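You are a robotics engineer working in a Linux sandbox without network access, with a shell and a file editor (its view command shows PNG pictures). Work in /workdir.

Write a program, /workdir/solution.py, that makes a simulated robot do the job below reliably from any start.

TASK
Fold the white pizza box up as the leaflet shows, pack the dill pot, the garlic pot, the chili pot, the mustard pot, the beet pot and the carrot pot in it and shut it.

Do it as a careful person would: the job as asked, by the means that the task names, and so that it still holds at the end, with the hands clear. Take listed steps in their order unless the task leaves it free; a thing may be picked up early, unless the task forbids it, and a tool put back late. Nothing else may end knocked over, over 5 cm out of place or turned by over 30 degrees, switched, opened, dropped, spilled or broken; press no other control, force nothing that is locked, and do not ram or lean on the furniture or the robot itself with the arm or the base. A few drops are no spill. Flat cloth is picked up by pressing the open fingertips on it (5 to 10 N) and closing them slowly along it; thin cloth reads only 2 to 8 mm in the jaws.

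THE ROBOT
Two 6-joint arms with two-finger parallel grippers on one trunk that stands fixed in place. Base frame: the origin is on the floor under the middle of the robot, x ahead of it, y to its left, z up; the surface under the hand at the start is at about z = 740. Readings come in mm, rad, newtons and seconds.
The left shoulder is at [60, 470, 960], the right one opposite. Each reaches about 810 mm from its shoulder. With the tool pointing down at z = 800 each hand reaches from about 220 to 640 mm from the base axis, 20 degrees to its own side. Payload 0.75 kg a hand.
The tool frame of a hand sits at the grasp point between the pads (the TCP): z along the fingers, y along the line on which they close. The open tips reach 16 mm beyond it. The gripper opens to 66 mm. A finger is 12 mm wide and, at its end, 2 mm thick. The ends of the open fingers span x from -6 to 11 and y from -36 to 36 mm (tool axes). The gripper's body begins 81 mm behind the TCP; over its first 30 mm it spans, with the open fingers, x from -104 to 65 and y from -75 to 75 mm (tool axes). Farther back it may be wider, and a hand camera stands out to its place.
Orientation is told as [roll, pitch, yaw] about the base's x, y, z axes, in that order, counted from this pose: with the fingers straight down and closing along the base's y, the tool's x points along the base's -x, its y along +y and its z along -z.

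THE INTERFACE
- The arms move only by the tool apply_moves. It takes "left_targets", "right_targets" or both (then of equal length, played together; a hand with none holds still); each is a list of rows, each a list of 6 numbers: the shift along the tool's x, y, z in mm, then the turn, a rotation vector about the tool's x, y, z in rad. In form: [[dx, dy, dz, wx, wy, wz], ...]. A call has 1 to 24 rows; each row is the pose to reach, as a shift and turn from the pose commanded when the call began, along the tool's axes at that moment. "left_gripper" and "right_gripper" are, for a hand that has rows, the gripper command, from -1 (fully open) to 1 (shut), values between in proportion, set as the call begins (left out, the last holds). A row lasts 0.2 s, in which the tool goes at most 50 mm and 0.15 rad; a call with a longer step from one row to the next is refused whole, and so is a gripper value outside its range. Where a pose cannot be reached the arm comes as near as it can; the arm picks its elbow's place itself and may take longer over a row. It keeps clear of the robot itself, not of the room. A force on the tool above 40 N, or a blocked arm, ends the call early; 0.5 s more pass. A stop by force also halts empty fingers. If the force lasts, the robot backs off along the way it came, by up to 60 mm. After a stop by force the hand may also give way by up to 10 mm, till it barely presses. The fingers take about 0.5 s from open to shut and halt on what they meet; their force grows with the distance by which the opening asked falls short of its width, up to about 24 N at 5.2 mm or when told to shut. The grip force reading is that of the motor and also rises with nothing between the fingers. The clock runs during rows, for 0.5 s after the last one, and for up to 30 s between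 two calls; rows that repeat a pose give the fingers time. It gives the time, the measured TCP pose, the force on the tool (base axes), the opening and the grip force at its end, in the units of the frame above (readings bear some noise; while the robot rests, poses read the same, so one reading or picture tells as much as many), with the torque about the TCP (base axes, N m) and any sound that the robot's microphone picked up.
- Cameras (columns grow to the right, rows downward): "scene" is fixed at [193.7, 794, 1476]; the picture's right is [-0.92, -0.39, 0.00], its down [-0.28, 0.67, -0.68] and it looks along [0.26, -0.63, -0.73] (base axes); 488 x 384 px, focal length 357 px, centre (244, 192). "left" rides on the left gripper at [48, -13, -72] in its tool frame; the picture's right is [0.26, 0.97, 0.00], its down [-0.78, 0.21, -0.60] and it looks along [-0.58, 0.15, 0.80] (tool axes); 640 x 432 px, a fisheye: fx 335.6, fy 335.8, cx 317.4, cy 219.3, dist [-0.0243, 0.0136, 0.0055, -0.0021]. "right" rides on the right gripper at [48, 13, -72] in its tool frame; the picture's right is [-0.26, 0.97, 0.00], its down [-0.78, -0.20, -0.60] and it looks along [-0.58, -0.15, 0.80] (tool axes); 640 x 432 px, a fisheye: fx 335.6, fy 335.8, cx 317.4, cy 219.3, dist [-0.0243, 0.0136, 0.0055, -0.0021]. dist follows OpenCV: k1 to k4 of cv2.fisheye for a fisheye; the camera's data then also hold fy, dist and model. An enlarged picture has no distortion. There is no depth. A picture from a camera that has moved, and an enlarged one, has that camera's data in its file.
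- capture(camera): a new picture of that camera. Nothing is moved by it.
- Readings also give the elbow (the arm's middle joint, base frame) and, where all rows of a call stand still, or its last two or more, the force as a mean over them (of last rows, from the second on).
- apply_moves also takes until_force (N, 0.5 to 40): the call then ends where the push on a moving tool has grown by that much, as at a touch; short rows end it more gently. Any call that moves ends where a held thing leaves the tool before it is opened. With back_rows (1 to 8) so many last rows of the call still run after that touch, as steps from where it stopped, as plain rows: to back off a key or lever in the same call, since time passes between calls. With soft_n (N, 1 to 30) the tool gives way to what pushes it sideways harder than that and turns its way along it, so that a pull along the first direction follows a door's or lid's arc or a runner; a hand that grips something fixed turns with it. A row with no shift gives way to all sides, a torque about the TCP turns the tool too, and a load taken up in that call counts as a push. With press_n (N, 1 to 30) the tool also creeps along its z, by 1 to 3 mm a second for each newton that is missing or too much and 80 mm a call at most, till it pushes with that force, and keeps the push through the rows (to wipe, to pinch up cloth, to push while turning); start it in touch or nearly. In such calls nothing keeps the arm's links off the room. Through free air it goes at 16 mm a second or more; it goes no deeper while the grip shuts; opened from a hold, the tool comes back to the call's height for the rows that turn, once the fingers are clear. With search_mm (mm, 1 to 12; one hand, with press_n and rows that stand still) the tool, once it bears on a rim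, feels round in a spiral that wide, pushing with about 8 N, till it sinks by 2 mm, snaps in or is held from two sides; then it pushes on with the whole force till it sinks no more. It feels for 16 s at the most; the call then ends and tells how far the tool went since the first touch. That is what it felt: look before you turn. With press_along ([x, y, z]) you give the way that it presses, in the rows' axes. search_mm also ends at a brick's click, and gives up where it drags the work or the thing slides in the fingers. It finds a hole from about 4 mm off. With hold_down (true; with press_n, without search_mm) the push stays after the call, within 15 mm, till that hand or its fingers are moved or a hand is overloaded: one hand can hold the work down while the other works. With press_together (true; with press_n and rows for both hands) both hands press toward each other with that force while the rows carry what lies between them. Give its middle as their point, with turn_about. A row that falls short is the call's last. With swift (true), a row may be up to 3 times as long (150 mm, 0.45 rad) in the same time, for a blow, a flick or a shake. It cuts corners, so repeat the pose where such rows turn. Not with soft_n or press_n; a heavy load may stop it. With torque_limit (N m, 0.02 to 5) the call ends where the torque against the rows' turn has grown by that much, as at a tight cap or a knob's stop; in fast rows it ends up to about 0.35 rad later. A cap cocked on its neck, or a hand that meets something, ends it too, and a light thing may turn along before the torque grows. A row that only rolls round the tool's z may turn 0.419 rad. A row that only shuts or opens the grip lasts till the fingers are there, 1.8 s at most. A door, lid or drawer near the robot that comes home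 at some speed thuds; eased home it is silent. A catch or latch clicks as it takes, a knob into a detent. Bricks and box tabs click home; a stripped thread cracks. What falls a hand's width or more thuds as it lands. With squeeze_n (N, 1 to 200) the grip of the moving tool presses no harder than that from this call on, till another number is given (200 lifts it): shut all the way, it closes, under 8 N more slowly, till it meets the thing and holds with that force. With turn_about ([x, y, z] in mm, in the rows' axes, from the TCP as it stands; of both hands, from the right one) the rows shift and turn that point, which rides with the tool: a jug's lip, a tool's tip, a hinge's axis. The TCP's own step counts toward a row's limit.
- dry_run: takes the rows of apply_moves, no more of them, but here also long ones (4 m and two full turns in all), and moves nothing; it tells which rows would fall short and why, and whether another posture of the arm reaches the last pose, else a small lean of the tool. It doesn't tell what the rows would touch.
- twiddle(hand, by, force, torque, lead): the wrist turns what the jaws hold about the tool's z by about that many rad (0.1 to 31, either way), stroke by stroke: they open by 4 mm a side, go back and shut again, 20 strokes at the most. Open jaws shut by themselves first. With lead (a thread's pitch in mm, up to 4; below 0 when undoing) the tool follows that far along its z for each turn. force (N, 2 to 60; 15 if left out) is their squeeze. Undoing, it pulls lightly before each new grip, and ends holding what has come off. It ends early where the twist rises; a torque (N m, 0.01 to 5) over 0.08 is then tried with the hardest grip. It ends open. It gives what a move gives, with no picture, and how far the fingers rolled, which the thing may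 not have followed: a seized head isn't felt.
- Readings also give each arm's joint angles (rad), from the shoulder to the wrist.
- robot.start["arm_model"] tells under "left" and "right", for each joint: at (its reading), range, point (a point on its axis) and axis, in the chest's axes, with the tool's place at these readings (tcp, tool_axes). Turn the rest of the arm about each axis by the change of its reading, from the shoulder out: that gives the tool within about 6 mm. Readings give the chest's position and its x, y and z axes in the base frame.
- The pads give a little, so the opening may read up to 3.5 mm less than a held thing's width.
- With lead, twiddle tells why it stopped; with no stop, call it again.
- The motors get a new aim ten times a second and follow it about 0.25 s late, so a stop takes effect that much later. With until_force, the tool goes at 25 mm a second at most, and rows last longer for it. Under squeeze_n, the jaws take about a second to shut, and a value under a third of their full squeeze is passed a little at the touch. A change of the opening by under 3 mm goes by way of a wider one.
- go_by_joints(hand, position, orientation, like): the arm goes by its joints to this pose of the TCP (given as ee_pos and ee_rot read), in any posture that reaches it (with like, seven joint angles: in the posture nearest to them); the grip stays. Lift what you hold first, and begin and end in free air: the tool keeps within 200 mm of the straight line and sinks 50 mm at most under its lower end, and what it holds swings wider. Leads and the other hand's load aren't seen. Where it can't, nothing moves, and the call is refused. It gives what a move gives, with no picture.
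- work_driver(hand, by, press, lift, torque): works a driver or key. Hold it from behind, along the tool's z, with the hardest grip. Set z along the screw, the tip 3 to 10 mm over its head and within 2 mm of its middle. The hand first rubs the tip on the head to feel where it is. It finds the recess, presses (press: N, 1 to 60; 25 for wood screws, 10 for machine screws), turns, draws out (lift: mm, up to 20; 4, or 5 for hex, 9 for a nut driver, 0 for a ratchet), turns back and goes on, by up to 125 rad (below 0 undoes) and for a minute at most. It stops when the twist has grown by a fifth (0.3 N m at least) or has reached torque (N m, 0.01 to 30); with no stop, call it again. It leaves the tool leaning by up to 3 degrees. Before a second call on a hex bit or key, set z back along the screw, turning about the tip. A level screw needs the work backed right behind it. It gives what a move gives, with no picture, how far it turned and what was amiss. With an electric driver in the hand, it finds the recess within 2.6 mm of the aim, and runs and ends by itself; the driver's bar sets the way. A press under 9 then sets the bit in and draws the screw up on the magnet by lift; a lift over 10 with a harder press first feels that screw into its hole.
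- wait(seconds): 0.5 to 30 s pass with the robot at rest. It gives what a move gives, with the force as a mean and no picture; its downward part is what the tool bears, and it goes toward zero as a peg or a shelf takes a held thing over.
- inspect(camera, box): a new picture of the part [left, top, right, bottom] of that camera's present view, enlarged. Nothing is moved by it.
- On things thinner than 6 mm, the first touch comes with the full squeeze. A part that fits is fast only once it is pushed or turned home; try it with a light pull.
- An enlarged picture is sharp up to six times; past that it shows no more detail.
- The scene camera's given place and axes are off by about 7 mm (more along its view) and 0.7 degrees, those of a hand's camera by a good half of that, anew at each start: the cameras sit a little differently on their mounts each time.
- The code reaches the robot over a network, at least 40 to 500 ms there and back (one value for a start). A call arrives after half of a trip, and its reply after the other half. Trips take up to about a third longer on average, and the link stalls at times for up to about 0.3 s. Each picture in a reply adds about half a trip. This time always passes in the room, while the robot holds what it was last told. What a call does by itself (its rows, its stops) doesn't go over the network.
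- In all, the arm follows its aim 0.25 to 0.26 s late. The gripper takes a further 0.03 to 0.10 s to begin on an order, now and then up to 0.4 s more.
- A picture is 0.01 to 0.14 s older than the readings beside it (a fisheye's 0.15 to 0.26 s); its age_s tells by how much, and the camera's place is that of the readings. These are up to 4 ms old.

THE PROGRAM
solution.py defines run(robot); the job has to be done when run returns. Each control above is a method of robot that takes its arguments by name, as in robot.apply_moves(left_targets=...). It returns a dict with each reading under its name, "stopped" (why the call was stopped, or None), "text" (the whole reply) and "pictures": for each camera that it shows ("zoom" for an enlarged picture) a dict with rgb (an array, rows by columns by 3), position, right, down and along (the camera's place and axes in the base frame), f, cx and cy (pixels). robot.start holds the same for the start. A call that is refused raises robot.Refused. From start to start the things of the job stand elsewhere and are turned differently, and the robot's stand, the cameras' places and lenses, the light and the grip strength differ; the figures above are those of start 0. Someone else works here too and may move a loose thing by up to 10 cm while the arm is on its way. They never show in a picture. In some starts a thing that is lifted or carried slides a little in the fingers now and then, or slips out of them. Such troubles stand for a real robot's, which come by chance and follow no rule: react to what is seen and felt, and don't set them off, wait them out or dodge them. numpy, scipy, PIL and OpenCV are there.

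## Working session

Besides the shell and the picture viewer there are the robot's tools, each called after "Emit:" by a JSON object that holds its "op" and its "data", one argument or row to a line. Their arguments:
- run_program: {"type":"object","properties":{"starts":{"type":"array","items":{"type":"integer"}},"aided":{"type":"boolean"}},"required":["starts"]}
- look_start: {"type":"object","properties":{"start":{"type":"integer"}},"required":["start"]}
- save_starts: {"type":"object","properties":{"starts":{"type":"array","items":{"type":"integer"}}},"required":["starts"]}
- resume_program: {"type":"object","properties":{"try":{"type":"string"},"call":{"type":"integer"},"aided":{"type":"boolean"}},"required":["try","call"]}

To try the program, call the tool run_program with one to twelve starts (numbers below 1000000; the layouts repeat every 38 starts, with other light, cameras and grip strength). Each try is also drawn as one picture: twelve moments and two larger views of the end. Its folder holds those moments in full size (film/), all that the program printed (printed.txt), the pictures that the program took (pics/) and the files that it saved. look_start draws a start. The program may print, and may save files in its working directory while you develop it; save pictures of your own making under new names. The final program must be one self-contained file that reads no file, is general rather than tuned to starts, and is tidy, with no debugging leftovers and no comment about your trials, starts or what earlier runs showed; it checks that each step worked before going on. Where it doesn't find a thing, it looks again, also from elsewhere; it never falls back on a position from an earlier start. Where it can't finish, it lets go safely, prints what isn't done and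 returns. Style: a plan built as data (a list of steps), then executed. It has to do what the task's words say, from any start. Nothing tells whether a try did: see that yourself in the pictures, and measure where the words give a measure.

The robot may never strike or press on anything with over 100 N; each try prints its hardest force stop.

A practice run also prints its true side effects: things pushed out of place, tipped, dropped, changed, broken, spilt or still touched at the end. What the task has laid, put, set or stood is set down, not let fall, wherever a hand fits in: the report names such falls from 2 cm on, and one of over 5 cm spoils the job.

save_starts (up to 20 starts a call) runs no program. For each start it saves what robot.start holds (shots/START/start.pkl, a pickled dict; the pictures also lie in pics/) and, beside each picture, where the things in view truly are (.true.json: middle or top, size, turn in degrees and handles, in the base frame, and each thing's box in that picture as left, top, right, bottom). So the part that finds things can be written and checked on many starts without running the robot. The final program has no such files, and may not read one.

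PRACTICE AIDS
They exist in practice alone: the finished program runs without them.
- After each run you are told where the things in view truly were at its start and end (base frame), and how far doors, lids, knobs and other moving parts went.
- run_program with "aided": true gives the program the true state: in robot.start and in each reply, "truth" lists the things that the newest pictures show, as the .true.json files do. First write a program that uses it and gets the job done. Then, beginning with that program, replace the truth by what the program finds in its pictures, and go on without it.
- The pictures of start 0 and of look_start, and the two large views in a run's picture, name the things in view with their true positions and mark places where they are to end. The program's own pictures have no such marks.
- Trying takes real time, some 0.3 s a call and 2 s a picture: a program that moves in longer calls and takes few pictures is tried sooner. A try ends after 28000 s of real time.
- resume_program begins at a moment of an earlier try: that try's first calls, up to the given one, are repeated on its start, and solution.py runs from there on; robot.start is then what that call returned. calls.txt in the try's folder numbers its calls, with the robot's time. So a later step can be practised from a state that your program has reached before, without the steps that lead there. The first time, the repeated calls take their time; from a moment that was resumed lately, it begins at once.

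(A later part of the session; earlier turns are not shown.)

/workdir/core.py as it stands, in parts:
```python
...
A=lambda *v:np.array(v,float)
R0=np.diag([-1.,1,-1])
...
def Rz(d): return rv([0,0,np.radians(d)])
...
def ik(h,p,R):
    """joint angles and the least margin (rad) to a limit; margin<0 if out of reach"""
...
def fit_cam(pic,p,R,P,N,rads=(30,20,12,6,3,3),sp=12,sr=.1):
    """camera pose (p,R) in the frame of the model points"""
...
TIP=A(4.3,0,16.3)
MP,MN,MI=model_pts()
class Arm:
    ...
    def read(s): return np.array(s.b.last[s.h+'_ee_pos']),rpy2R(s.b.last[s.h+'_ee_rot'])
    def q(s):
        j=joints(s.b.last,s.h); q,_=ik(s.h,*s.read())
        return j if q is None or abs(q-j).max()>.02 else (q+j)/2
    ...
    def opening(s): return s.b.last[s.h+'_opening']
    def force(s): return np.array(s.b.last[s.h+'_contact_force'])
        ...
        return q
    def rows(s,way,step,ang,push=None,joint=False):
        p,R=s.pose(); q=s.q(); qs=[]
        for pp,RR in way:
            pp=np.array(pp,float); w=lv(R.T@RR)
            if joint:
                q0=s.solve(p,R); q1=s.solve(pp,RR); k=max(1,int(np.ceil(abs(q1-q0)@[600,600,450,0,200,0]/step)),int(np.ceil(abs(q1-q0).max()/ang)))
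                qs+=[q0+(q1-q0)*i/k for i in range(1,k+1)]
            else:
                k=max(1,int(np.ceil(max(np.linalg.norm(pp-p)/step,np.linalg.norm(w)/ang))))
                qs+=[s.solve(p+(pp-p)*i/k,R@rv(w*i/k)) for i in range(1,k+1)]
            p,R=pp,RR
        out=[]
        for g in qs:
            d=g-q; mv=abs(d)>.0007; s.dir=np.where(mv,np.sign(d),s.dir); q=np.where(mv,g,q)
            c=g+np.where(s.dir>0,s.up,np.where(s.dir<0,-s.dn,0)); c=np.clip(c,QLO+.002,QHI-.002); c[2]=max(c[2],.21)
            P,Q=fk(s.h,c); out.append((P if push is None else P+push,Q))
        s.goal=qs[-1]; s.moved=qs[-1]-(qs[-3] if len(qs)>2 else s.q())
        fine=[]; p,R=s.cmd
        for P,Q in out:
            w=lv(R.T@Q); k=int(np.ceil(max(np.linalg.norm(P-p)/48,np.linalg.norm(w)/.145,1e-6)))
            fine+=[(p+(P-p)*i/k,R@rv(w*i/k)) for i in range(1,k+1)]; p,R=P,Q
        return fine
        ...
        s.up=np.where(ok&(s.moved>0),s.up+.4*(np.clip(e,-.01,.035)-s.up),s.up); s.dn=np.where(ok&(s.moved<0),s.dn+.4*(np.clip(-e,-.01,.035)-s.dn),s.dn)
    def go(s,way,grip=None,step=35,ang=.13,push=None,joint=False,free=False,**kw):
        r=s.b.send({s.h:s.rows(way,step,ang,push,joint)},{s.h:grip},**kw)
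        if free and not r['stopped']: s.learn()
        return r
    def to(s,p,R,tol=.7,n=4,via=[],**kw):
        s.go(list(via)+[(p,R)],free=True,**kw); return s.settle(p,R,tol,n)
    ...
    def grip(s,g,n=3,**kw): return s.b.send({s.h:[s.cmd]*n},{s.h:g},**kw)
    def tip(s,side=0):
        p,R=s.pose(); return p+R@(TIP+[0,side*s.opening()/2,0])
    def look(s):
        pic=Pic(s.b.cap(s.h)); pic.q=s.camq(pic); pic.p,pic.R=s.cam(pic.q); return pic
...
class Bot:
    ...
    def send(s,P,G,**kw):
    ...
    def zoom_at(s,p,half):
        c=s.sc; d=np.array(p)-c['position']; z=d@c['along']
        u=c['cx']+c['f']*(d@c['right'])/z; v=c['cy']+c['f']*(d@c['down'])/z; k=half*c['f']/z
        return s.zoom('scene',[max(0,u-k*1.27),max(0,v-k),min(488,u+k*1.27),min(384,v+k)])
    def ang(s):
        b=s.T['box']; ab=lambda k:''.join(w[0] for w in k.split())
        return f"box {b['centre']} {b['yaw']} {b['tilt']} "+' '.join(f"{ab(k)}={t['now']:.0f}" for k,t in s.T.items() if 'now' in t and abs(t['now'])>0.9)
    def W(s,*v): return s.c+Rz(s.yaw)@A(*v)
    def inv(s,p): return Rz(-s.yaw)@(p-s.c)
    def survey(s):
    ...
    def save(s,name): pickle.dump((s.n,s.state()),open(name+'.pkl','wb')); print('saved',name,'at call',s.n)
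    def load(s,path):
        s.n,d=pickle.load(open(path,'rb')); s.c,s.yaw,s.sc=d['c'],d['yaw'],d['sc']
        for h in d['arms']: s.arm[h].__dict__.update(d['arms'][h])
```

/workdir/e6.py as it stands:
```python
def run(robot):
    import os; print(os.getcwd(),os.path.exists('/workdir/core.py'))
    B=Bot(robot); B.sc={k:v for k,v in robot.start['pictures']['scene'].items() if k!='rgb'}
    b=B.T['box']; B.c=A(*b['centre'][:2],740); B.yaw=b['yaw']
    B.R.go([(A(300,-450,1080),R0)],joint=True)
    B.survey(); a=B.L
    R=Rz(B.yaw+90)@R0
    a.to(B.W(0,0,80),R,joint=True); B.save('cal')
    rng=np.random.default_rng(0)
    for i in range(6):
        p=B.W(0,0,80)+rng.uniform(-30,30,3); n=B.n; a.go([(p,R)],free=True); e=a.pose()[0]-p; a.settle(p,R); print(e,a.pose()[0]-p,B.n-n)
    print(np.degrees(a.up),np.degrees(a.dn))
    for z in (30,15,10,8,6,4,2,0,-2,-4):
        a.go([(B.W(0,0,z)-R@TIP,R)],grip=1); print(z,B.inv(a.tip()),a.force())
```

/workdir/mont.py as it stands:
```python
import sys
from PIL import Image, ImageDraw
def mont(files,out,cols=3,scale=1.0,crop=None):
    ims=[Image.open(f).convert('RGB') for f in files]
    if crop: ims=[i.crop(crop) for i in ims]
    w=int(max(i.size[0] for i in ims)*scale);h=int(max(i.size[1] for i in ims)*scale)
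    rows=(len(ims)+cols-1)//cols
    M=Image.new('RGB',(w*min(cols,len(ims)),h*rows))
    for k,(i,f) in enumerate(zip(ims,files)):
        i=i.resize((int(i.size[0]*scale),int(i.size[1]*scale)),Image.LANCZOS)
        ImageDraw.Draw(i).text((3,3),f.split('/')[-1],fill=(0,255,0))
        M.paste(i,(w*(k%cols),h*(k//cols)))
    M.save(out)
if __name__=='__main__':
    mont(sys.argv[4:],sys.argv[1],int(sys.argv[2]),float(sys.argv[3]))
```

```bash
cd /workdir; python3 - <<'E'
s=open('core.py').read()
s=s.replace("def rows(s,way,step,ang,push=None,joint=False):\n        p,R=s.pose(); q=s.q(); qs=[]","def rows(s,way,step,ang,push=None,joint=False,stiff=False):\n        p,R=s.aim if stiff else s.pose(); q=s.q(); qs=[]; s.aim=way[-1]")
s=s.replace("mv=abs(d)>.0007;","mv=(abs(d)>.0007)&(not stiff);")
s=s.replace("joint=False,free=False,**kw):\n        r=s.b.send({s.h:s.rows(way,step,ang,push,joint)}","joint=False,free=False,stiff=False,**kw):\n        r=s.b.send({s.h:s.rows(way,step,ang,push,joint,stiff)}")
open('core.py','w').write(s)
E
cat > e7.py <<'E'
import sys; sys.path.insert(0,'/workdir')
from core import *
Z=A(0,0,1)
def run(robot):
    B=Bot(robot); B.load('/workdir/runs/009_start11/cal.pkl'); a=B.L
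    H=B.W(86.5,0,0); u=Rz(B.yaw)@A(1,0,0); L=47.9; s=1
    def pose(pa,za,phi,w):
        f=np.radians(phi); e=u*np.cos(f)+Z*np.sin(f); z=u*np.sin(f)-Z*np.cos(f); R=np.c_[np.cross(s*e,z),s*e,z]
        return H+u*pa+Z*(za+2*max(0,np.sin(f)))+e*w/2-R@TIP,R
    def say(t):
        p,R=a.pose(); w=a.opening(); ta,tb=a.tip(-s)-H,a.tip(s)-H
        print(t,'A',A(ta@u,ta[2]),'B',A(tb@u,tb[2]),'w',w,B.last['left_gripper_force'],'F',a.force(),np.round(np.degrees(ik('left',*a.cmd)[0]-a.q())[[1,2,4]],2).tolist(),B.ang())
    a.to(*pose(-16,30,-2,66),grip=-1,joint=True); a.to(*pose(-16,8,-2,66),step=10); say('above')
    a.go([pose(-16,3,-2,66)],step=2); say('down')
    for d in (4,8,12,16,12,8,4,0,-4,0,4,8):
        a.go([pose(-16,3,-2,66)],push=-d*Z,stiff=True); say(d)
    a.grip(1,8,squeeze_n=3); B.zoom_at(H+u*20,50); say('squeeze')
    w=a.opening(); pa=-16+(66-w)/2; aa=w-L
    for phi in (-1,0,1,2,3,5,8,11,14,18,22,26,30,34):
        d=np.clip(d+(15-a.force()[2])*.3,3,20)
        th=np.radians(phi)+np.arcsin(aa*np.sin(np.radians(phi))/L); w=np.sqrt(L*L+aa*aa+2*aa*L*np.cos(th))
        a.go([pose(pa,3,phi,w)],push=-d*Z,ang=.03,stiff=True)
        if phi in(1,3,8,18,34): B.zoom_at(H+u*20,50)
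        say((phi,round(d)))
        if a.opening()<30: break
    a.grip(-1,4); B.zoom_at(H+u*20,50); say('open')
    p,R=a.pose(); a.go([(p+Z*60,R)]); B.zoom_at(H+u*20,50); say('up')
E
cp e7.py solution.py
```

```text
(no output)
```

Emit:
{"op": "resume_program", "data": {
  "try": "009_start11",
  "call": 24,
  "aided": true
}}

```text
start 11: the program ran to its end; ended at 104 s after 41 calls; force stops 0; side effects: none; picture: runs/012_start11/film.png
truly, at the start (base frame, mm): white pizza box middle [379.0, 112.0, 741.0], turned -3.0 degrees; dill pot middle [406.0, -206.0, 752.0], turned -114.0 degrees; white pizza box inside top [379.0, 114.0, 743.0], turned -3.0 degrees; garlic pot middle [335.0, -279.0, 752.0], turned -87.0 degrees; chili pot middle [409.0, -115.0, 752.0], turned -159.0 degrees; mustard pot middle [610.0, -90.0, 752.0], turned 152.0 degrees; beet pot middle [566.0, -219.0, 752.0], turned 67.0 degrees; carrot pot middle [335.0, -207.0, 752.0], turned 177.0 degrees; white pizza box front wall middle [374.0, -4.0, 741.0], turned to -0.0 degrees (shut 90.0, open 0.0); white pizza box wall top middle [373.0, -31.0, 741.0], turned to -0.0 degrees (shut 90.0, open 0.0); white pizza box left front ear middle [264.0, 0.0, 741.0], turned to -0.0 degrees (shut 90.0, open 0.0); white pizza box inner wall middle [372.0, -58.0, 741.0], turned to 0.0 degrees (shut 90.0, open 0.0); white pizza box left side middle [269.0, 117.0, 741.0], turned to 0.0 degrees (shut 90.0, open 0.0); white pizza box right front ear middle [484.0, -10.0, 741.0], turned to -0.0 degrees (shut 90.0, open 0.0); wiper cage middle [340.0, -390.0, 768.0], turned -70.0 degrees; white pizza box right side middle [490.0, 107.0, 741.0], turned to 0.0 degrees (shut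 90.0, open 0.0)
truly, at the end (base frame, mm): white pizza box middle [389.0, 110.0, 741.0], turned -2.0 degrees; dill pot middle [406.0, -206.0, 752.0], turned -114.0 degrees; white pizza box inside top [389.0, 111.0, 743.0], turned -2.0 degrees; garlic pot middle [335.0, -279.0, 752.0], turned -87.0 degrees; chili pot middle [409.0, -115.0, 752.0], turned -159.0 degrees; mustard pot middle [610.0, -90.0, 752.0], turned 152.0 degrees; beet pot middle [566.0, -219.0, 752.0], turned 67.0 degrees; carrot pot middle [335.0, -207.0, 752.0], turned 177.0 degrees; white pizza box right side middle [500.0, 106.0, 742.0], turned to 1.0 degrees (shut 90.0, open 0.0); white pizza box right front ear middle [495.0, -12.0, 742.0], turned to -0.0 degrees (shut 90.0, open 0.0); white pizza box right back ear middle [504.0, 221.0, 742.0], turned to 0.1 degrees (shut 90.0, open 0.0); white pizza box front wall middle [385.0, -6.0, 742.0], turned to 0.1 degrees (shut 90.0, open 0.0); white pizza box back wall middle [393.0, 225.0, 742.0], turned to 0.0 degrees (shut 90.0, open 0.0); white pizza box wall top middle [384.0, -33.0, 742.0], turned to -0.0 degrees (shut 90.0, open 0.0); white pizza box inner wall middle [383.0, -60.0, 742.0], turned to -0.0 degrees (shut 90.0, open 0.0); white pizza box left side middle [279.0, 114.0, 742.0], turned to 0.0 degrees (shut 90.0, open 0.0)
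truly, parts that move: white pizza box front wall turns from 90 (shut) to 0 (open) degrees: -0 at the start, -0 to 0.1 on the way, 0.1 at the end; white pizza box wall top turns from 90 (shut) to 0 (open) degrees: -0 at the start, -0 to -0 on the way, -0 at the end; white pizza box left front ear turns from 90 (shut) to 0 (open) degrees: -0 at the start, -0 to -0 on the way, -0 at the end; white pizza box inner wall turns from 90 (shut) to 0 (open) degrees: 0 at the start, 0 to 0 on the way, -0 at the end; white pizza box left side turns from 90 (shut) to 0 (open) degrees: 0 at the start, 0 to 0 on the way, 0 at the end; white pizza box right front ear turns from 90 (shut) to 0 (open) degrees: -0 at the start, -0 to -0 on the way, -0 at the end; white pizza box right side turns from 90 (shut) to 0 (open) degrees: 0 at the start, 0 to 1.2 on the way, 1 at the end; white pizza box back wall turns from 90 (shut) to 0 (open) degrees: -0 at the start, -0 to 0.1 on the way, 0 at the end
   3. ] B [50.   0.5] w 65.9 0.1 F [-8.6  7.4 19.2] [1.58, 0.63, -1.64] box [380.0, 111.0, 741.0] -3.0 0 
16 A [-15.2   2.7] B [50.7  0.4] w 65.9 0.7 F [-9.4  8.1 23.3] [1.98, 0.6, -1.8] box [380.0, 111.0, 741.0] -3.0 0 
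12 A [-15.1   2.7] B [50.8  0.4] w 65.9 0.3 F [-7.3  7.6 19.9] [1.5, 0.76, -1.48] box [381.0, 111.0, 741.0] -3.0 0 
8 A [-15.1   2.7] B [50.8  0.4] w 65.9 0.1 F [-5.5  4.9 14.4] [1.05, 0.85, -1.13] box [381.0, 111.0, 741.0] -3.0 0 
4 A [-14.8   3. ] B [51.1  0.7] w 65.9 0.1 F [-4.1  3.5 11.1] [0.62, 0.97, -0.77] box [381.0, 111.0, 741.0] -3.0 0 
0 A [-14.9   3. ] B [50.9  0.7] w 65.9 0.1 F [-1.8  1.4  6.7] [0.21, 1.0, -0.41] box [381.0, 111.0, 741.0] -3.0 0 
-4 A [-15.6   3.1] B [50.2  0.6] w 65.8 0.1 F [-0.3 -0.5  1.2] [-0.21, 1.03, -0.25] box [380.0, 111.0, 741.0] -3.0 0 
0 A [-15.6   3.1] B [50.1  0.6] w 65.8 0.0 F [0.2 0.1 3.4] [0.18, 1.05, -0.7] box [380.0, 111.0, 741.0] -3.0 0 
4 A [-15.6   3.1] B [50.2  0.6] w 65.9 0.0 F [-1.4  1.6  7.2] [0.63, 0.95, -1.0] box [380.0, 111.0, 741.0] -3.0 0 
8 A [-15.4   3. ] B [50.5  0.6] w 65.9 0.0 F [-5.6  3.6 12.4] [1.04, 0.91, -1.33] box [380.0, 111.0, 741.0] -3.0 0 
squeeze A [-14.5   3.2] B [49.7  0.7] w 64.3 4.1 F [-6.2  5.8 13.5] [0.9, 1.22, -1.54] box [381.0, 110.0, 741.0] -3.0 0 
(-1, 8) A [-14.3   2.7] B [50.2  1.4] w 64.5 4.6 F [-2.5  3.1 16.2] [1.04, 0.97, -1.21] box [381.0, 110.0, 741.0] -3.0 0 rs=1
(0, 8) A [-14.    2.4] B [50.3  2.3] w 64.3 4.6 F [-1.7  2.1 15.8] [0.95, 1.01, -1.14] box [382.0, 110.0, 741.0] -3.0 0 rs=1
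(1, 8) A [-14.    2.7] B [50.3  3.7] w 64.3 4.6 F [-2.6  1.9 16.9] [0.83, 1.28, -1.36] box [382.0, 110.0, 741.0] -3.0 0 rs=1
(2, 7) A [-13.5   2.8] B [50.   4.7] w 63.5 2.2 F [-1.2  1.  16.2] [0.61, 1.61, -1.67] box [382.0, 109.0, 741.0] -3.0 0 rs=1
(3, 7) A [-13.7   2.5] B [49.7  5.6] w 63.5 2.6 F [-2.4  1.9 17. ] [0.83, 1.04, -0.99] box [382.0, 109.0, 741.0] -3.0 0 rs=1
(5, 6) A [-9.4  3.1] B [42.5  7.6] w 52.1 1.5 F [-2.7  0.3 12.7] [0.76, 1.07, -1.05] box [386.0, 108.0, 741.0] -3.0 0 rs=1
(8, 7) A [-2.7  3.2] B [32.9  8.1] w 35.9 0.6 F [-2.7  0.3 11.2] [0.74, 0.98, -0.85] box [395.0, 105.0, 741.0] -2.0 0 rs=1
(11, 8) A [7.5 3.3] B [20.7  5.8] w 13.4 0.1 F [ 0.  -2.2  4.8] [0.47, 1.18, -0.84] box [402.0, 103.0, 741.0] -1.0 0 rs=1
open A [-6.6  3.4] B [56.8 17.1] w 64.9 0.1 F [ 4.2 -1.9  9.6] [1.11, 0.91, 0.22] box [391.0, 108.0, 741.0] -2.0 0 rs=1
up A [-7.6 61. ] B [56.6 75. ] w 65.7 0.0 F [ 0.5 -1.5 -1.4] [-1.25, -0.15, 0.12] box [389.0, 110.0, 741.0] -2.0 0 rs=1
```

```bash
cd /workdir; head -5 runs/012_start11/printed.txt; python3 mont.py v/a.png 3 1 $(ls runs/012_start11/pics/*_zoom.png | head -3)
```

```text
above A [-16.    5.6] B [49.9  3.3] w 65.9 0.0 F [ 5.2 -5.3 -1.6] [-1.69, 0.87, -0.51] box [379.0, 112.0, 741.0] -3.0 0 
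down A [-16.6   3. ] B [49.3  0.4] w 65.9 0.0 F [-2.6  3.1  4. ] [0.42, 0.53, -0.54] box [379.0, 112.0, 741.0] -3.0 0 
4 A [-16.6   2.9] B [49.3  0.4] w 65.9 0.1 F [-4.2  4.1  7.6] [0.82, 0.52, -0.93] box [379.0, 112.0, 741.0] -3.0 0 
8 A [-16.5   2.9] B [49.4  0.3] w 65.9 0.2 F [-7.6  5.6 15.7] [1.25, 0.45, -1.25] box [379.0, 112.0, 741.0] -3.0 0 
12 A [-15.8   3. ] B [50.   0.5] w 65.9 0.1 F [-8.6  7.4 19.2] [1.58, 0.63, -1.64] box [380.0, 111.0, 741.0] -3.0 0 
```

View /workdir/v/a.png

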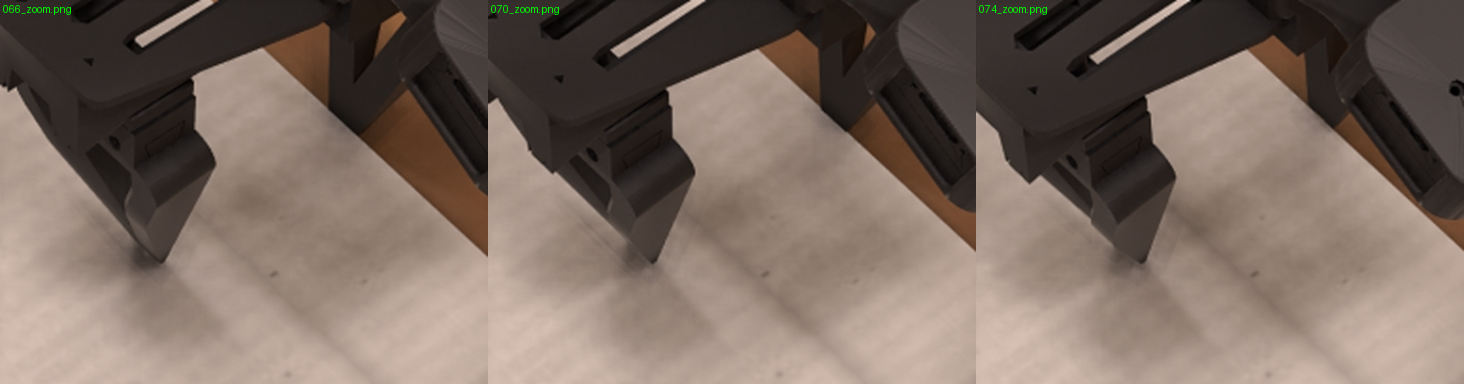

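```bash
cd /workdir; cat > e7.py <<'E'
import sys; sys.path.insert(0,'/workdir')
from core import *
Z=A(0,0,1)
def run(robot):
    B=Bot(robot); B.load('/workdir/runs/009_start11/cal.pkl'); a=B.L
    L=47.9; s=1
    def pose(pa,za,phi,w):
        H=B.W(86.5,Y,0); u=Rz(B.yaw)@A(1,0,0)
        f=np.radians(phi); e=u*np.cos(f)+Z*np.sin(f); z=u*np.sin(f)-Z*np.cos(f); R=np.c_[np.cross(s*e,z),s*e,z]
        return H+u*pa+Z*(za+2*max(0,np.sin(f)))+e*w/2-R@TIP,R
    def say(t,upd=False):
        pic=a.look(); Q=Rz(B.yaw); p,R,i=fit_cam(pic,Q.T@(pic.p-B.c),Q.T@pic.R,MP,MN,rads=(25,12,6,3,3))
        w=a.opening(); o=[]
        for t_ in (a.tip(-s),a.tip(s)): o.append((B.inv(t_)[[0,2]]-[86.5,0],(p+R@pic.R.T@(t_-pic.p))[[0,2]]-[86.5,0]))
        print(t,'A',*o[0],'B',*o[1],'w',w,B.last['left_gripper_force'],'Fz',a.force()[2],i['good'],B.T['right side']['now'])
        if upd:
            M=pic.R@R.T; B.yaw=np.degrees(np.arctan2(M[1,0],M[0,0])); c=pic.p-Rz(B.yaw)@p; B.c[:2]=c[:2]
    Y=-50
    for sq,d,fast in ((3,8,0),(8,16,0),(6,14,1)):
        a.to(*pose(-16,30,-2,66),grip=-1,joint=True); say('high',1); a.to(*pose(-16,8,-2,66),step=10)
        a.go([pose(-16,3,-2,66)],step=2)
        a.go([pose(-16,3,-2,66)],push=-d*Z,stiff=True); say('down')
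        a.grip(1,8,squeeze_n=sq); say('squeeze')
        w=a.opening(); pa=-16+(66-w)/2; aa=w-L
        for phi in ((1,3,6,12) if not fast else (15,)):
            th=np.radians(phi)+np.arcsin(aa*np.sin(np.radians(phi))/L); w=np.sqrt(L*L+aa*aa+2*aa*L*np.cos(th))
            a.go([pose(pa,3,phi,w)],push=-d*Z,ang=.1,stiff=True)
            say(phi)
            if a.opening()<55: break
        a.grip(-1,4)
        p,R=a.pose(); a.go([(p+Z*40,R)])
E
cp e7.py solution.py
```

```text
(no output)
```

Emit:
{"op": "resume_program", "data": {
  "try": "009_start11",
  "call": 24,
  "aided": true
}}

```text
start 11: the program crashed; ended at 51 s after 0 calls; force stops 0; side effects: none; picture: runs/013_start11/film.png
truly, at the start (base frame, mm): white pizza box middle [379.0, 112.0, 741.0], turned -3.0 degrees; dill pot middle [406.0, -206.0, 752.0], turned -114.0 degrees; white pizza box inside top [379.0, 114.0, 743.0], turned -3.0 degrees; garlic pot middle [335.0, -279.0, 752.0], turned -87.0 degrees; chili pot middle [409.0, -115.0, 752.0], turned -159.0 degrees; mustard pot middle [610.0, -90.0, 752.0], turned 152.0 degrees; beet pot middle [566.0, -219.0, 752.0], turned 67.0 degrees; carrot pot middle [335.0, -207.0, 752.0], turned 177.0 degrees; white pizza box front wall middle [374.0, -4.0, 741.0], turned to -0.0 degrees (shut 90.0, open 0.0); white pizza box wall top middle [373.0, -31.0, 741.0], turned to -0.0 degrees (shut 90.0, open 0.0); white pizza box left front ear middle [264.0, 0.0, 741.0], turned to -0.0 degrees (shut 90.0, open 0.0); white pizza box inner wall middle [372.0, -58.0, 741.0], turned to 0.0 degrees (shut 90.0, open 0.0); white pizza box left side middle [269.0, 117.0, 741.0], turned to 0.0 degrees (shut 90.0, open 0.0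); white pizza box right front ear middle [484.0, -10.0, 741.0], turned to -0.0 degrees (shut 90.0, open 0.0); wiper cage middle [340.0, -390.0, 768.0], turned -70.0 degrees; white pizza box right side middle [490.0, 107.0, 741.0], turned to 0.0 degrees (shut 90.0, open 0.0)
truly, at the end (base frame, mm): white pizza box middle [379.0, 112.0, 741.0], turned -3.0 degrees; dill pot middle [406.0, -206.0, 752.0], turned -114.0 degrees; white pizza box inside top [379.0, 114.0, 743.0], turned -3.0 degrees; garlic pot middle [335.0, -279.0, 752.0], turned -87.0 degrees; chili pot middle [409.0, -115.0, 752.0], turned -159.0 degrees; mustard pot middle [610.0, -90.0, 752.0], turned 152.0 degrees; beet pot middle [566.0, -219.0, 752.0], turned 67.0 degrees; carrot pot middle [335.0, -207.0, 752.0], turned 177.0 degrees; white pizza box right side middle [490.0, 107.0, 741.0], turned to 0.0 degrees (shut 90.0, open 0.0); white pizza box left side middle [269.0, 117.0, 741.0], turned to 0.0 degrees (shut 90.0, open 0.0); white pizza box front wall middle [374.0, -4.0, 741.0], turned to -0.0 degrees (shut 90.0, open 0.0); white pizza box back wall middle [384.0, 228.0, 741.0], turned to -0.0 degrees (shut 90.0, open 0.0); white pizza box wall top middle [373.0, -31.0, 741.0], turned to -0.0 degrees (shut 90.0, open 0.0); white pizza box right back ear middle [495.0, 222.0, 741.0], turned to 0.0 degrees (shut 90.0, open 0.0); white pizza box right front ear middle [484.0, -10.0, 741.0], turned to -0.0 degrees (shut 90.0, open 0.0); white pizza box left back ear middle [274.0, 232.0, 741.0], turned to 0.0 degrees (shut 90.0, open 0.0)
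truly, parts that move: white pizza box front wall turns from 90 (shut) to 0 (open) degrees: -0 at the start, -0 to -0 on the way, -0 at the end; white pizza box wall top turns from 90 (shut) to 0 (open) degrees: -0 at the start, -0 to -0 on the way, -0 at the end; white pizza box left front ear turns from 90 (shut) to 0 (open) degrees: -0 at the start, -0 to -0 on the way, -0 at the end; white pizza box inner wall turns from 90 (shut) to 0 (open) degrees: 0 at the start, 0 to 0 on the way, 0 at the end; white pizza box left side turns from 90 (shut) to 0 (open) degrees: 0 at the start, 0 to 0 on the way, 0 at the end; white pizza box right front ear turns from 90 (shut) to 0 (open) degrees: -0 at the start, -0 to -0 on the way, -0 at the end; white pizza box right side turns from 90 (shut) to 0 (open) degrees: 0 at the start, 0 to 0 on the way, 0 at the end; white pizza box back wall turns from 90 (shut) to 0 (open) degrees: -0 at the start, -0 to -0 on the way, -0 at the end
Traceback (most recent call last):
  File "solution.py", line 20, in run
    a.to(*pose(-16,30,-2,66),grip=-1,joint=True); say('high',1); a.to(*pose(-16,8,-2,66),step=10)
    ~~~~^^^^^^^^^^^^^^^^^^^^^^^^^^^^^^^^^^^^^^^^
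  File "/workdir/core.py", line 172, in to
    s.go(list(via)+[(p,R)],free=True,**kw); return s.settle(p,R,tol,n)
    ~~~~^^^^^^^^^^^^^^^^^^^^^^^^^^^^^^^^^^
  File "/workdir/core.py", line 168, in go
    r=s.b.send({s.h:s.rows(way,step,ang,push,joint,stiff)},{s.h:grip},**kw)
                    ~~~~~~^^^^^^^^^^^^^^^^^^^^^^^^^^^^^^^
  File "/workdir/core.py", line 145, in rows
    q0=s.solve(p,R); q1=s.solve(pp,RR); k=max(1,int(np.ceil(abs(q1-q0)@[600,600,450,0,200,0]/step)),int(np.ceil(abs(q1-q0).max()/ang)))
                        ~~~~~~~^^^^^^^
  File "/workdir/core.py", line 138, in solve
    if (q>QHI-.005).any() or (q<QLO).any(): raise RuntimeError(f'{s.h} limit {p} {np.degrees(q)}')
                                            ^^^^^^^^^^^^^^^^^^^^^^^^^^^^^^^^^^^^^^^^^^^^^^^^^^^^^^
RuntimeError: left limit [486.2  49.7 783.9] [ 44.   72.2  19.9   1.4  91.4 -45.4]
```

```bash
cd /workdir; python3 - <<'E'
s=open('e7.py').read()
s=s.replace("B.load('/workdir/runs/009_start11/cal.pkl'); a=B.L","""B.sc={k:v for k,v in robot.start['pictures']['scene'].items() if k!='rgb'}
    b=B.T['box']; B.c=A(*b['centre'][:2],740); B.yaw=b['yaw']
    B.R.go([(A(150,-750,1080),Rz(-60)@R0)],joint=True)
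    B.survey(); a=B.L; a.to(B.W(0,0,80),Rz(B.yaw-90)@R0,joint=True); B.save('cal')""")
open('solution.py','w').write(s)
E
```

```text
(no output)
```

Emit:
{"op": "run_program", "data": {
  "starts": [15],
  "aided": true
}}

```text
start 15: the program ran to its end; ended at 118 s after 83 calls; force stops 1, the hardest at 40 N; side effects: none; picture: runs/014_start15/film.png
truly, at the start (base frame, mm): white pizza box middle [395.0, 236.0, 741.0], turned -11.0 degrees; dill pot middle [514.0, -20.0, 752.0], turned -24.0 degrees; white pizza box inside top [396.0, 237.0, 743.0], turned -11.0 degrees; garlic pot middle [583.0, -192.0, 752.0], turned -119.0 degrees; chili pot middle [393.0, -92.0, 752.0], turned 168.0 degrees; mustard pot middle [468.0, -202.0, 752.0], turned -83.0 degrees; beet pot middle [368.0, -21.0, 752.0], turned 66.0 degrees; carrot pot middle [496.0, -120.0, 752.0], turned 120.0 degrees; white pizza box front wall middle [374.0, 122.0, 741.0], turned to -0.0 degrees (shut 90.0, open 0.0); white pizza box wall top middle [369.0, 95.0, 741.0], turned to -0.0 degrees (shut 90.0, open 0.0); white pizza box left side middle [286.0, 256.0, 741.0], turned to 0.0 degrees (shut 90.0, open 0.0); white pizza box left front ear middle [265.0, 140.0, 741.0], turned to -0.0 degrees (shut 90.0, open 0.0); white pizza box inner wall middle [364.0, 68.0, 741.0], turned to 0.0 degrees (shut 90.0, open 0.0); white pizza box right side middle [504.0, 215.0, 741.0], turned to 0.0 degrees (shut 90.0, open 0.0); white pizza box right front ear middle [482.0, 100.0, 741.0], turned to -0.0 degrees (shut 90.0, open 0.0); white pizza box back wall middle [416.0, 349.0, 741.0], turned to -0.0 degrees (shut 90.0, open 0.0)
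truly, at the end (base frame, mm): white pizza box middle [413.0, 224.0, 741.0], turned -11.0 degrees; dill pot middle [514.0, -20.0, 752.0], turned -24.0 degrees; white pizza box inside top [414.0, 226.0, 743.0], turned -11.0 degrees; garlic pot middle [583.0, -192.0, 752.0], turned -119.0 degrees; chili pot middle [393.0, -92.0, 752.0], turned 168.0 degrees; mustard pot middle [468.0, -202.0, 752.0], turned -83.0 degrees; beet pot middle [368.0, -21.0, 752.0], turned 66.0 degrees; carrot pot middle [496.0, -120.0, 752.0], turned 120.0 degrees; white pizza box right side middle [522.0, 204.0, 742.0], turned to 0.3 degrees (shut 90.0, open 0.0); white pizza box right front ear middle [500.0, 88.0, 742.0], turned to 0.2 degrees (shut 90.0, open 0.0); white pizza box front wall middle [392.0, 110.0, 742.0], turned to 0.1 degrees (shut 90.0, open 0.0); white pizza box wall top middle [387.0, 84.0, 742.0], turned to 0.0 degrees (shut 90.0, open 0.0); white pizza box inner wall middle [382.0, 57.0, 742.0], turned to -0.0 degrees (shut 90.0, open 0.0); white pizza box back wall middle [435.0, 338.0, 741.0], turned to -0.0 degrees (shut 90.0, open 0.0); white pizza box left side middle [305.0, 245.0, 742.0], turned to 0.1 degrees (shut 90.0, open 0.0); white pizza box left front ear middle [283.0, 129.0, 742.0], turned to 0.2 degrees (shut 90.0, open 0.0)
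truly, parts that move: white pizza box front wall turns from 90 (shut) to 0 (open) degrees: -0 at the start, -0 to 0.2 on the way, 0.1 at the end; white pizza box wall top turns from 90 (shut) to 0 (open) degrees: -0 at the start, -0 to -0 on the way, 0 at the end; white pizza box left side turns from 90 (shut) to 0 (open) degrees: 0 at the start, 0 to 0.1 on the way, 0.1 at the end; white pizza box left front ear turns from 90 (shut) to 0 (open) degrees: -0 at the start, -0 to 0.2 on the way, 0.2 at the end; white pizza box inner wall turns from 90 (shut) to 0 (open) degrees: 0 at the start, 0 to 0 on the way, -0 at the end; white pizza box right side turns from 90 (shut) to 0 (open) degrees: 0 at the start, 0 to 0.3 on the way, 0.3 at the end; white pizza box right front ear turns from 90 (shut) to 0 (open) degrees: -0 at the start, -0 to 0.2 on the way, 0.2 at the end; white pizza box back wall turns from 90 (shut) to 0 (open) degrees: -0 at the start, -0 to 0.1 on the way, -0 at the end
cal left [0.39, 0.08, 0.52, -2.72, -0.16, 1.22, 3.55, -0.65, 1.73, 0.56, -0.12, -0.03, -1.02, 3.04, -2.31, 1.25] tips [ 0.5 -0.9  1.5 -0.7] px 0.22
box [394.  239.  737.7] -9.750327412017338 5
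saved cal at call 24
high A [-16.1  29.6] [-15.9  30. ] B [49.8 27. ] [50.  27.7] w 66.0 0.2 Fz 0.0 71 0.0
down A [-11.5   2.6] [-11.3   3.2] B [54.5  1.2] [54.7  2.2] w 66.0 0.1 Fz 10.9 70 0.0
squeeze A [-10.    2.7] [-11.2   3.4] B [54.   1.3] [52.7  2.5] w 64.0 2.1 Fz 10.3 71 0.0
1 A [-9.6  2.3] [-11.3   2.8] B [54.6  4. ] [52.8  4.6] w 64.2 3.4 Fz 16.5 70 0.0
3 A [-9.3  3. ] [-11.5   4. ] B [54.8  6.9] [52.6  8.2] w 64.2 2.5 Fz 16.3 68 0.0
6 A [-9.2  2.5] [-11.6   3.3] B [54.2  9.9] [51.9 10.5] w 63.9 2.0 Fz 15.2 67 0.0
12 A [-4.3  3.2] [-10.3   3.5] B [48.6 15.4] [42.4 16. ] w 54.2 0.6 Fz 7.8 68 0.1
high A [-15.7  30.3] [-20.7  30.5] B [50.  28.1] [45. 29.] w 65.7 0.0 Fz 0.2 74 0.1
down A [-15.3   2.3] [-15.8   3.1] B [50.9  0.2] [50.4  1.4] w 66.3 1.2 Fz 25.2 70 0.1
squeeze A [-13.2   2.2] [-15.2   3. ] B [51.4  0.4] [49.5  1.7] w 64.7 5.1 Fz 25.9 70 0.1
1 A [-12.1   2.3] [-15.7   3.2] B [52.6  3.6] [49.   4.6] w 64.7 4.9 Fz 27.7 68 0.1
3 A [-8.5  2.7] [-14.7   3.1] B [49.7  6.5] [43.4  7.3] w 58.3 3.5 Fz 24.2 64 0.2
   TXT 64 stopped in row 1 (left hand): the force on the tool passed its limit at 40 N (the readings are from after the stop); the commanded pose is now the measured one
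6 A [-5.1  3. ] [-14.7   3. ] B [45.5  6.4] [35.9  6.7] w 50.7 1.2 Fz 5.6 61 0.2
high A [-15.8  30.6] [-21.9  30.2] B [49.4 28.2] [43.3 28.6] w 65.2 0.0 Fz 1.3 74 0.2
down A [-14.2   2.5] [-13.8   3. ] B [51.3  1. ] [51.8  1.8] w 65.6 1.5 Fz 21.2 70 0.2
squeeze A [-12.7   2.5] [-14.3   3. ] B [50.7  1.1] [49.1  2. ] w 63.4 4.1 Fz 22.0 68 0.2
15 A [-4.4  3. ] [-12.3   3.3] B [42.2 16.4] [34.2 17. ] w 48.5 0.9 Fz 17.4 64 0.3
```

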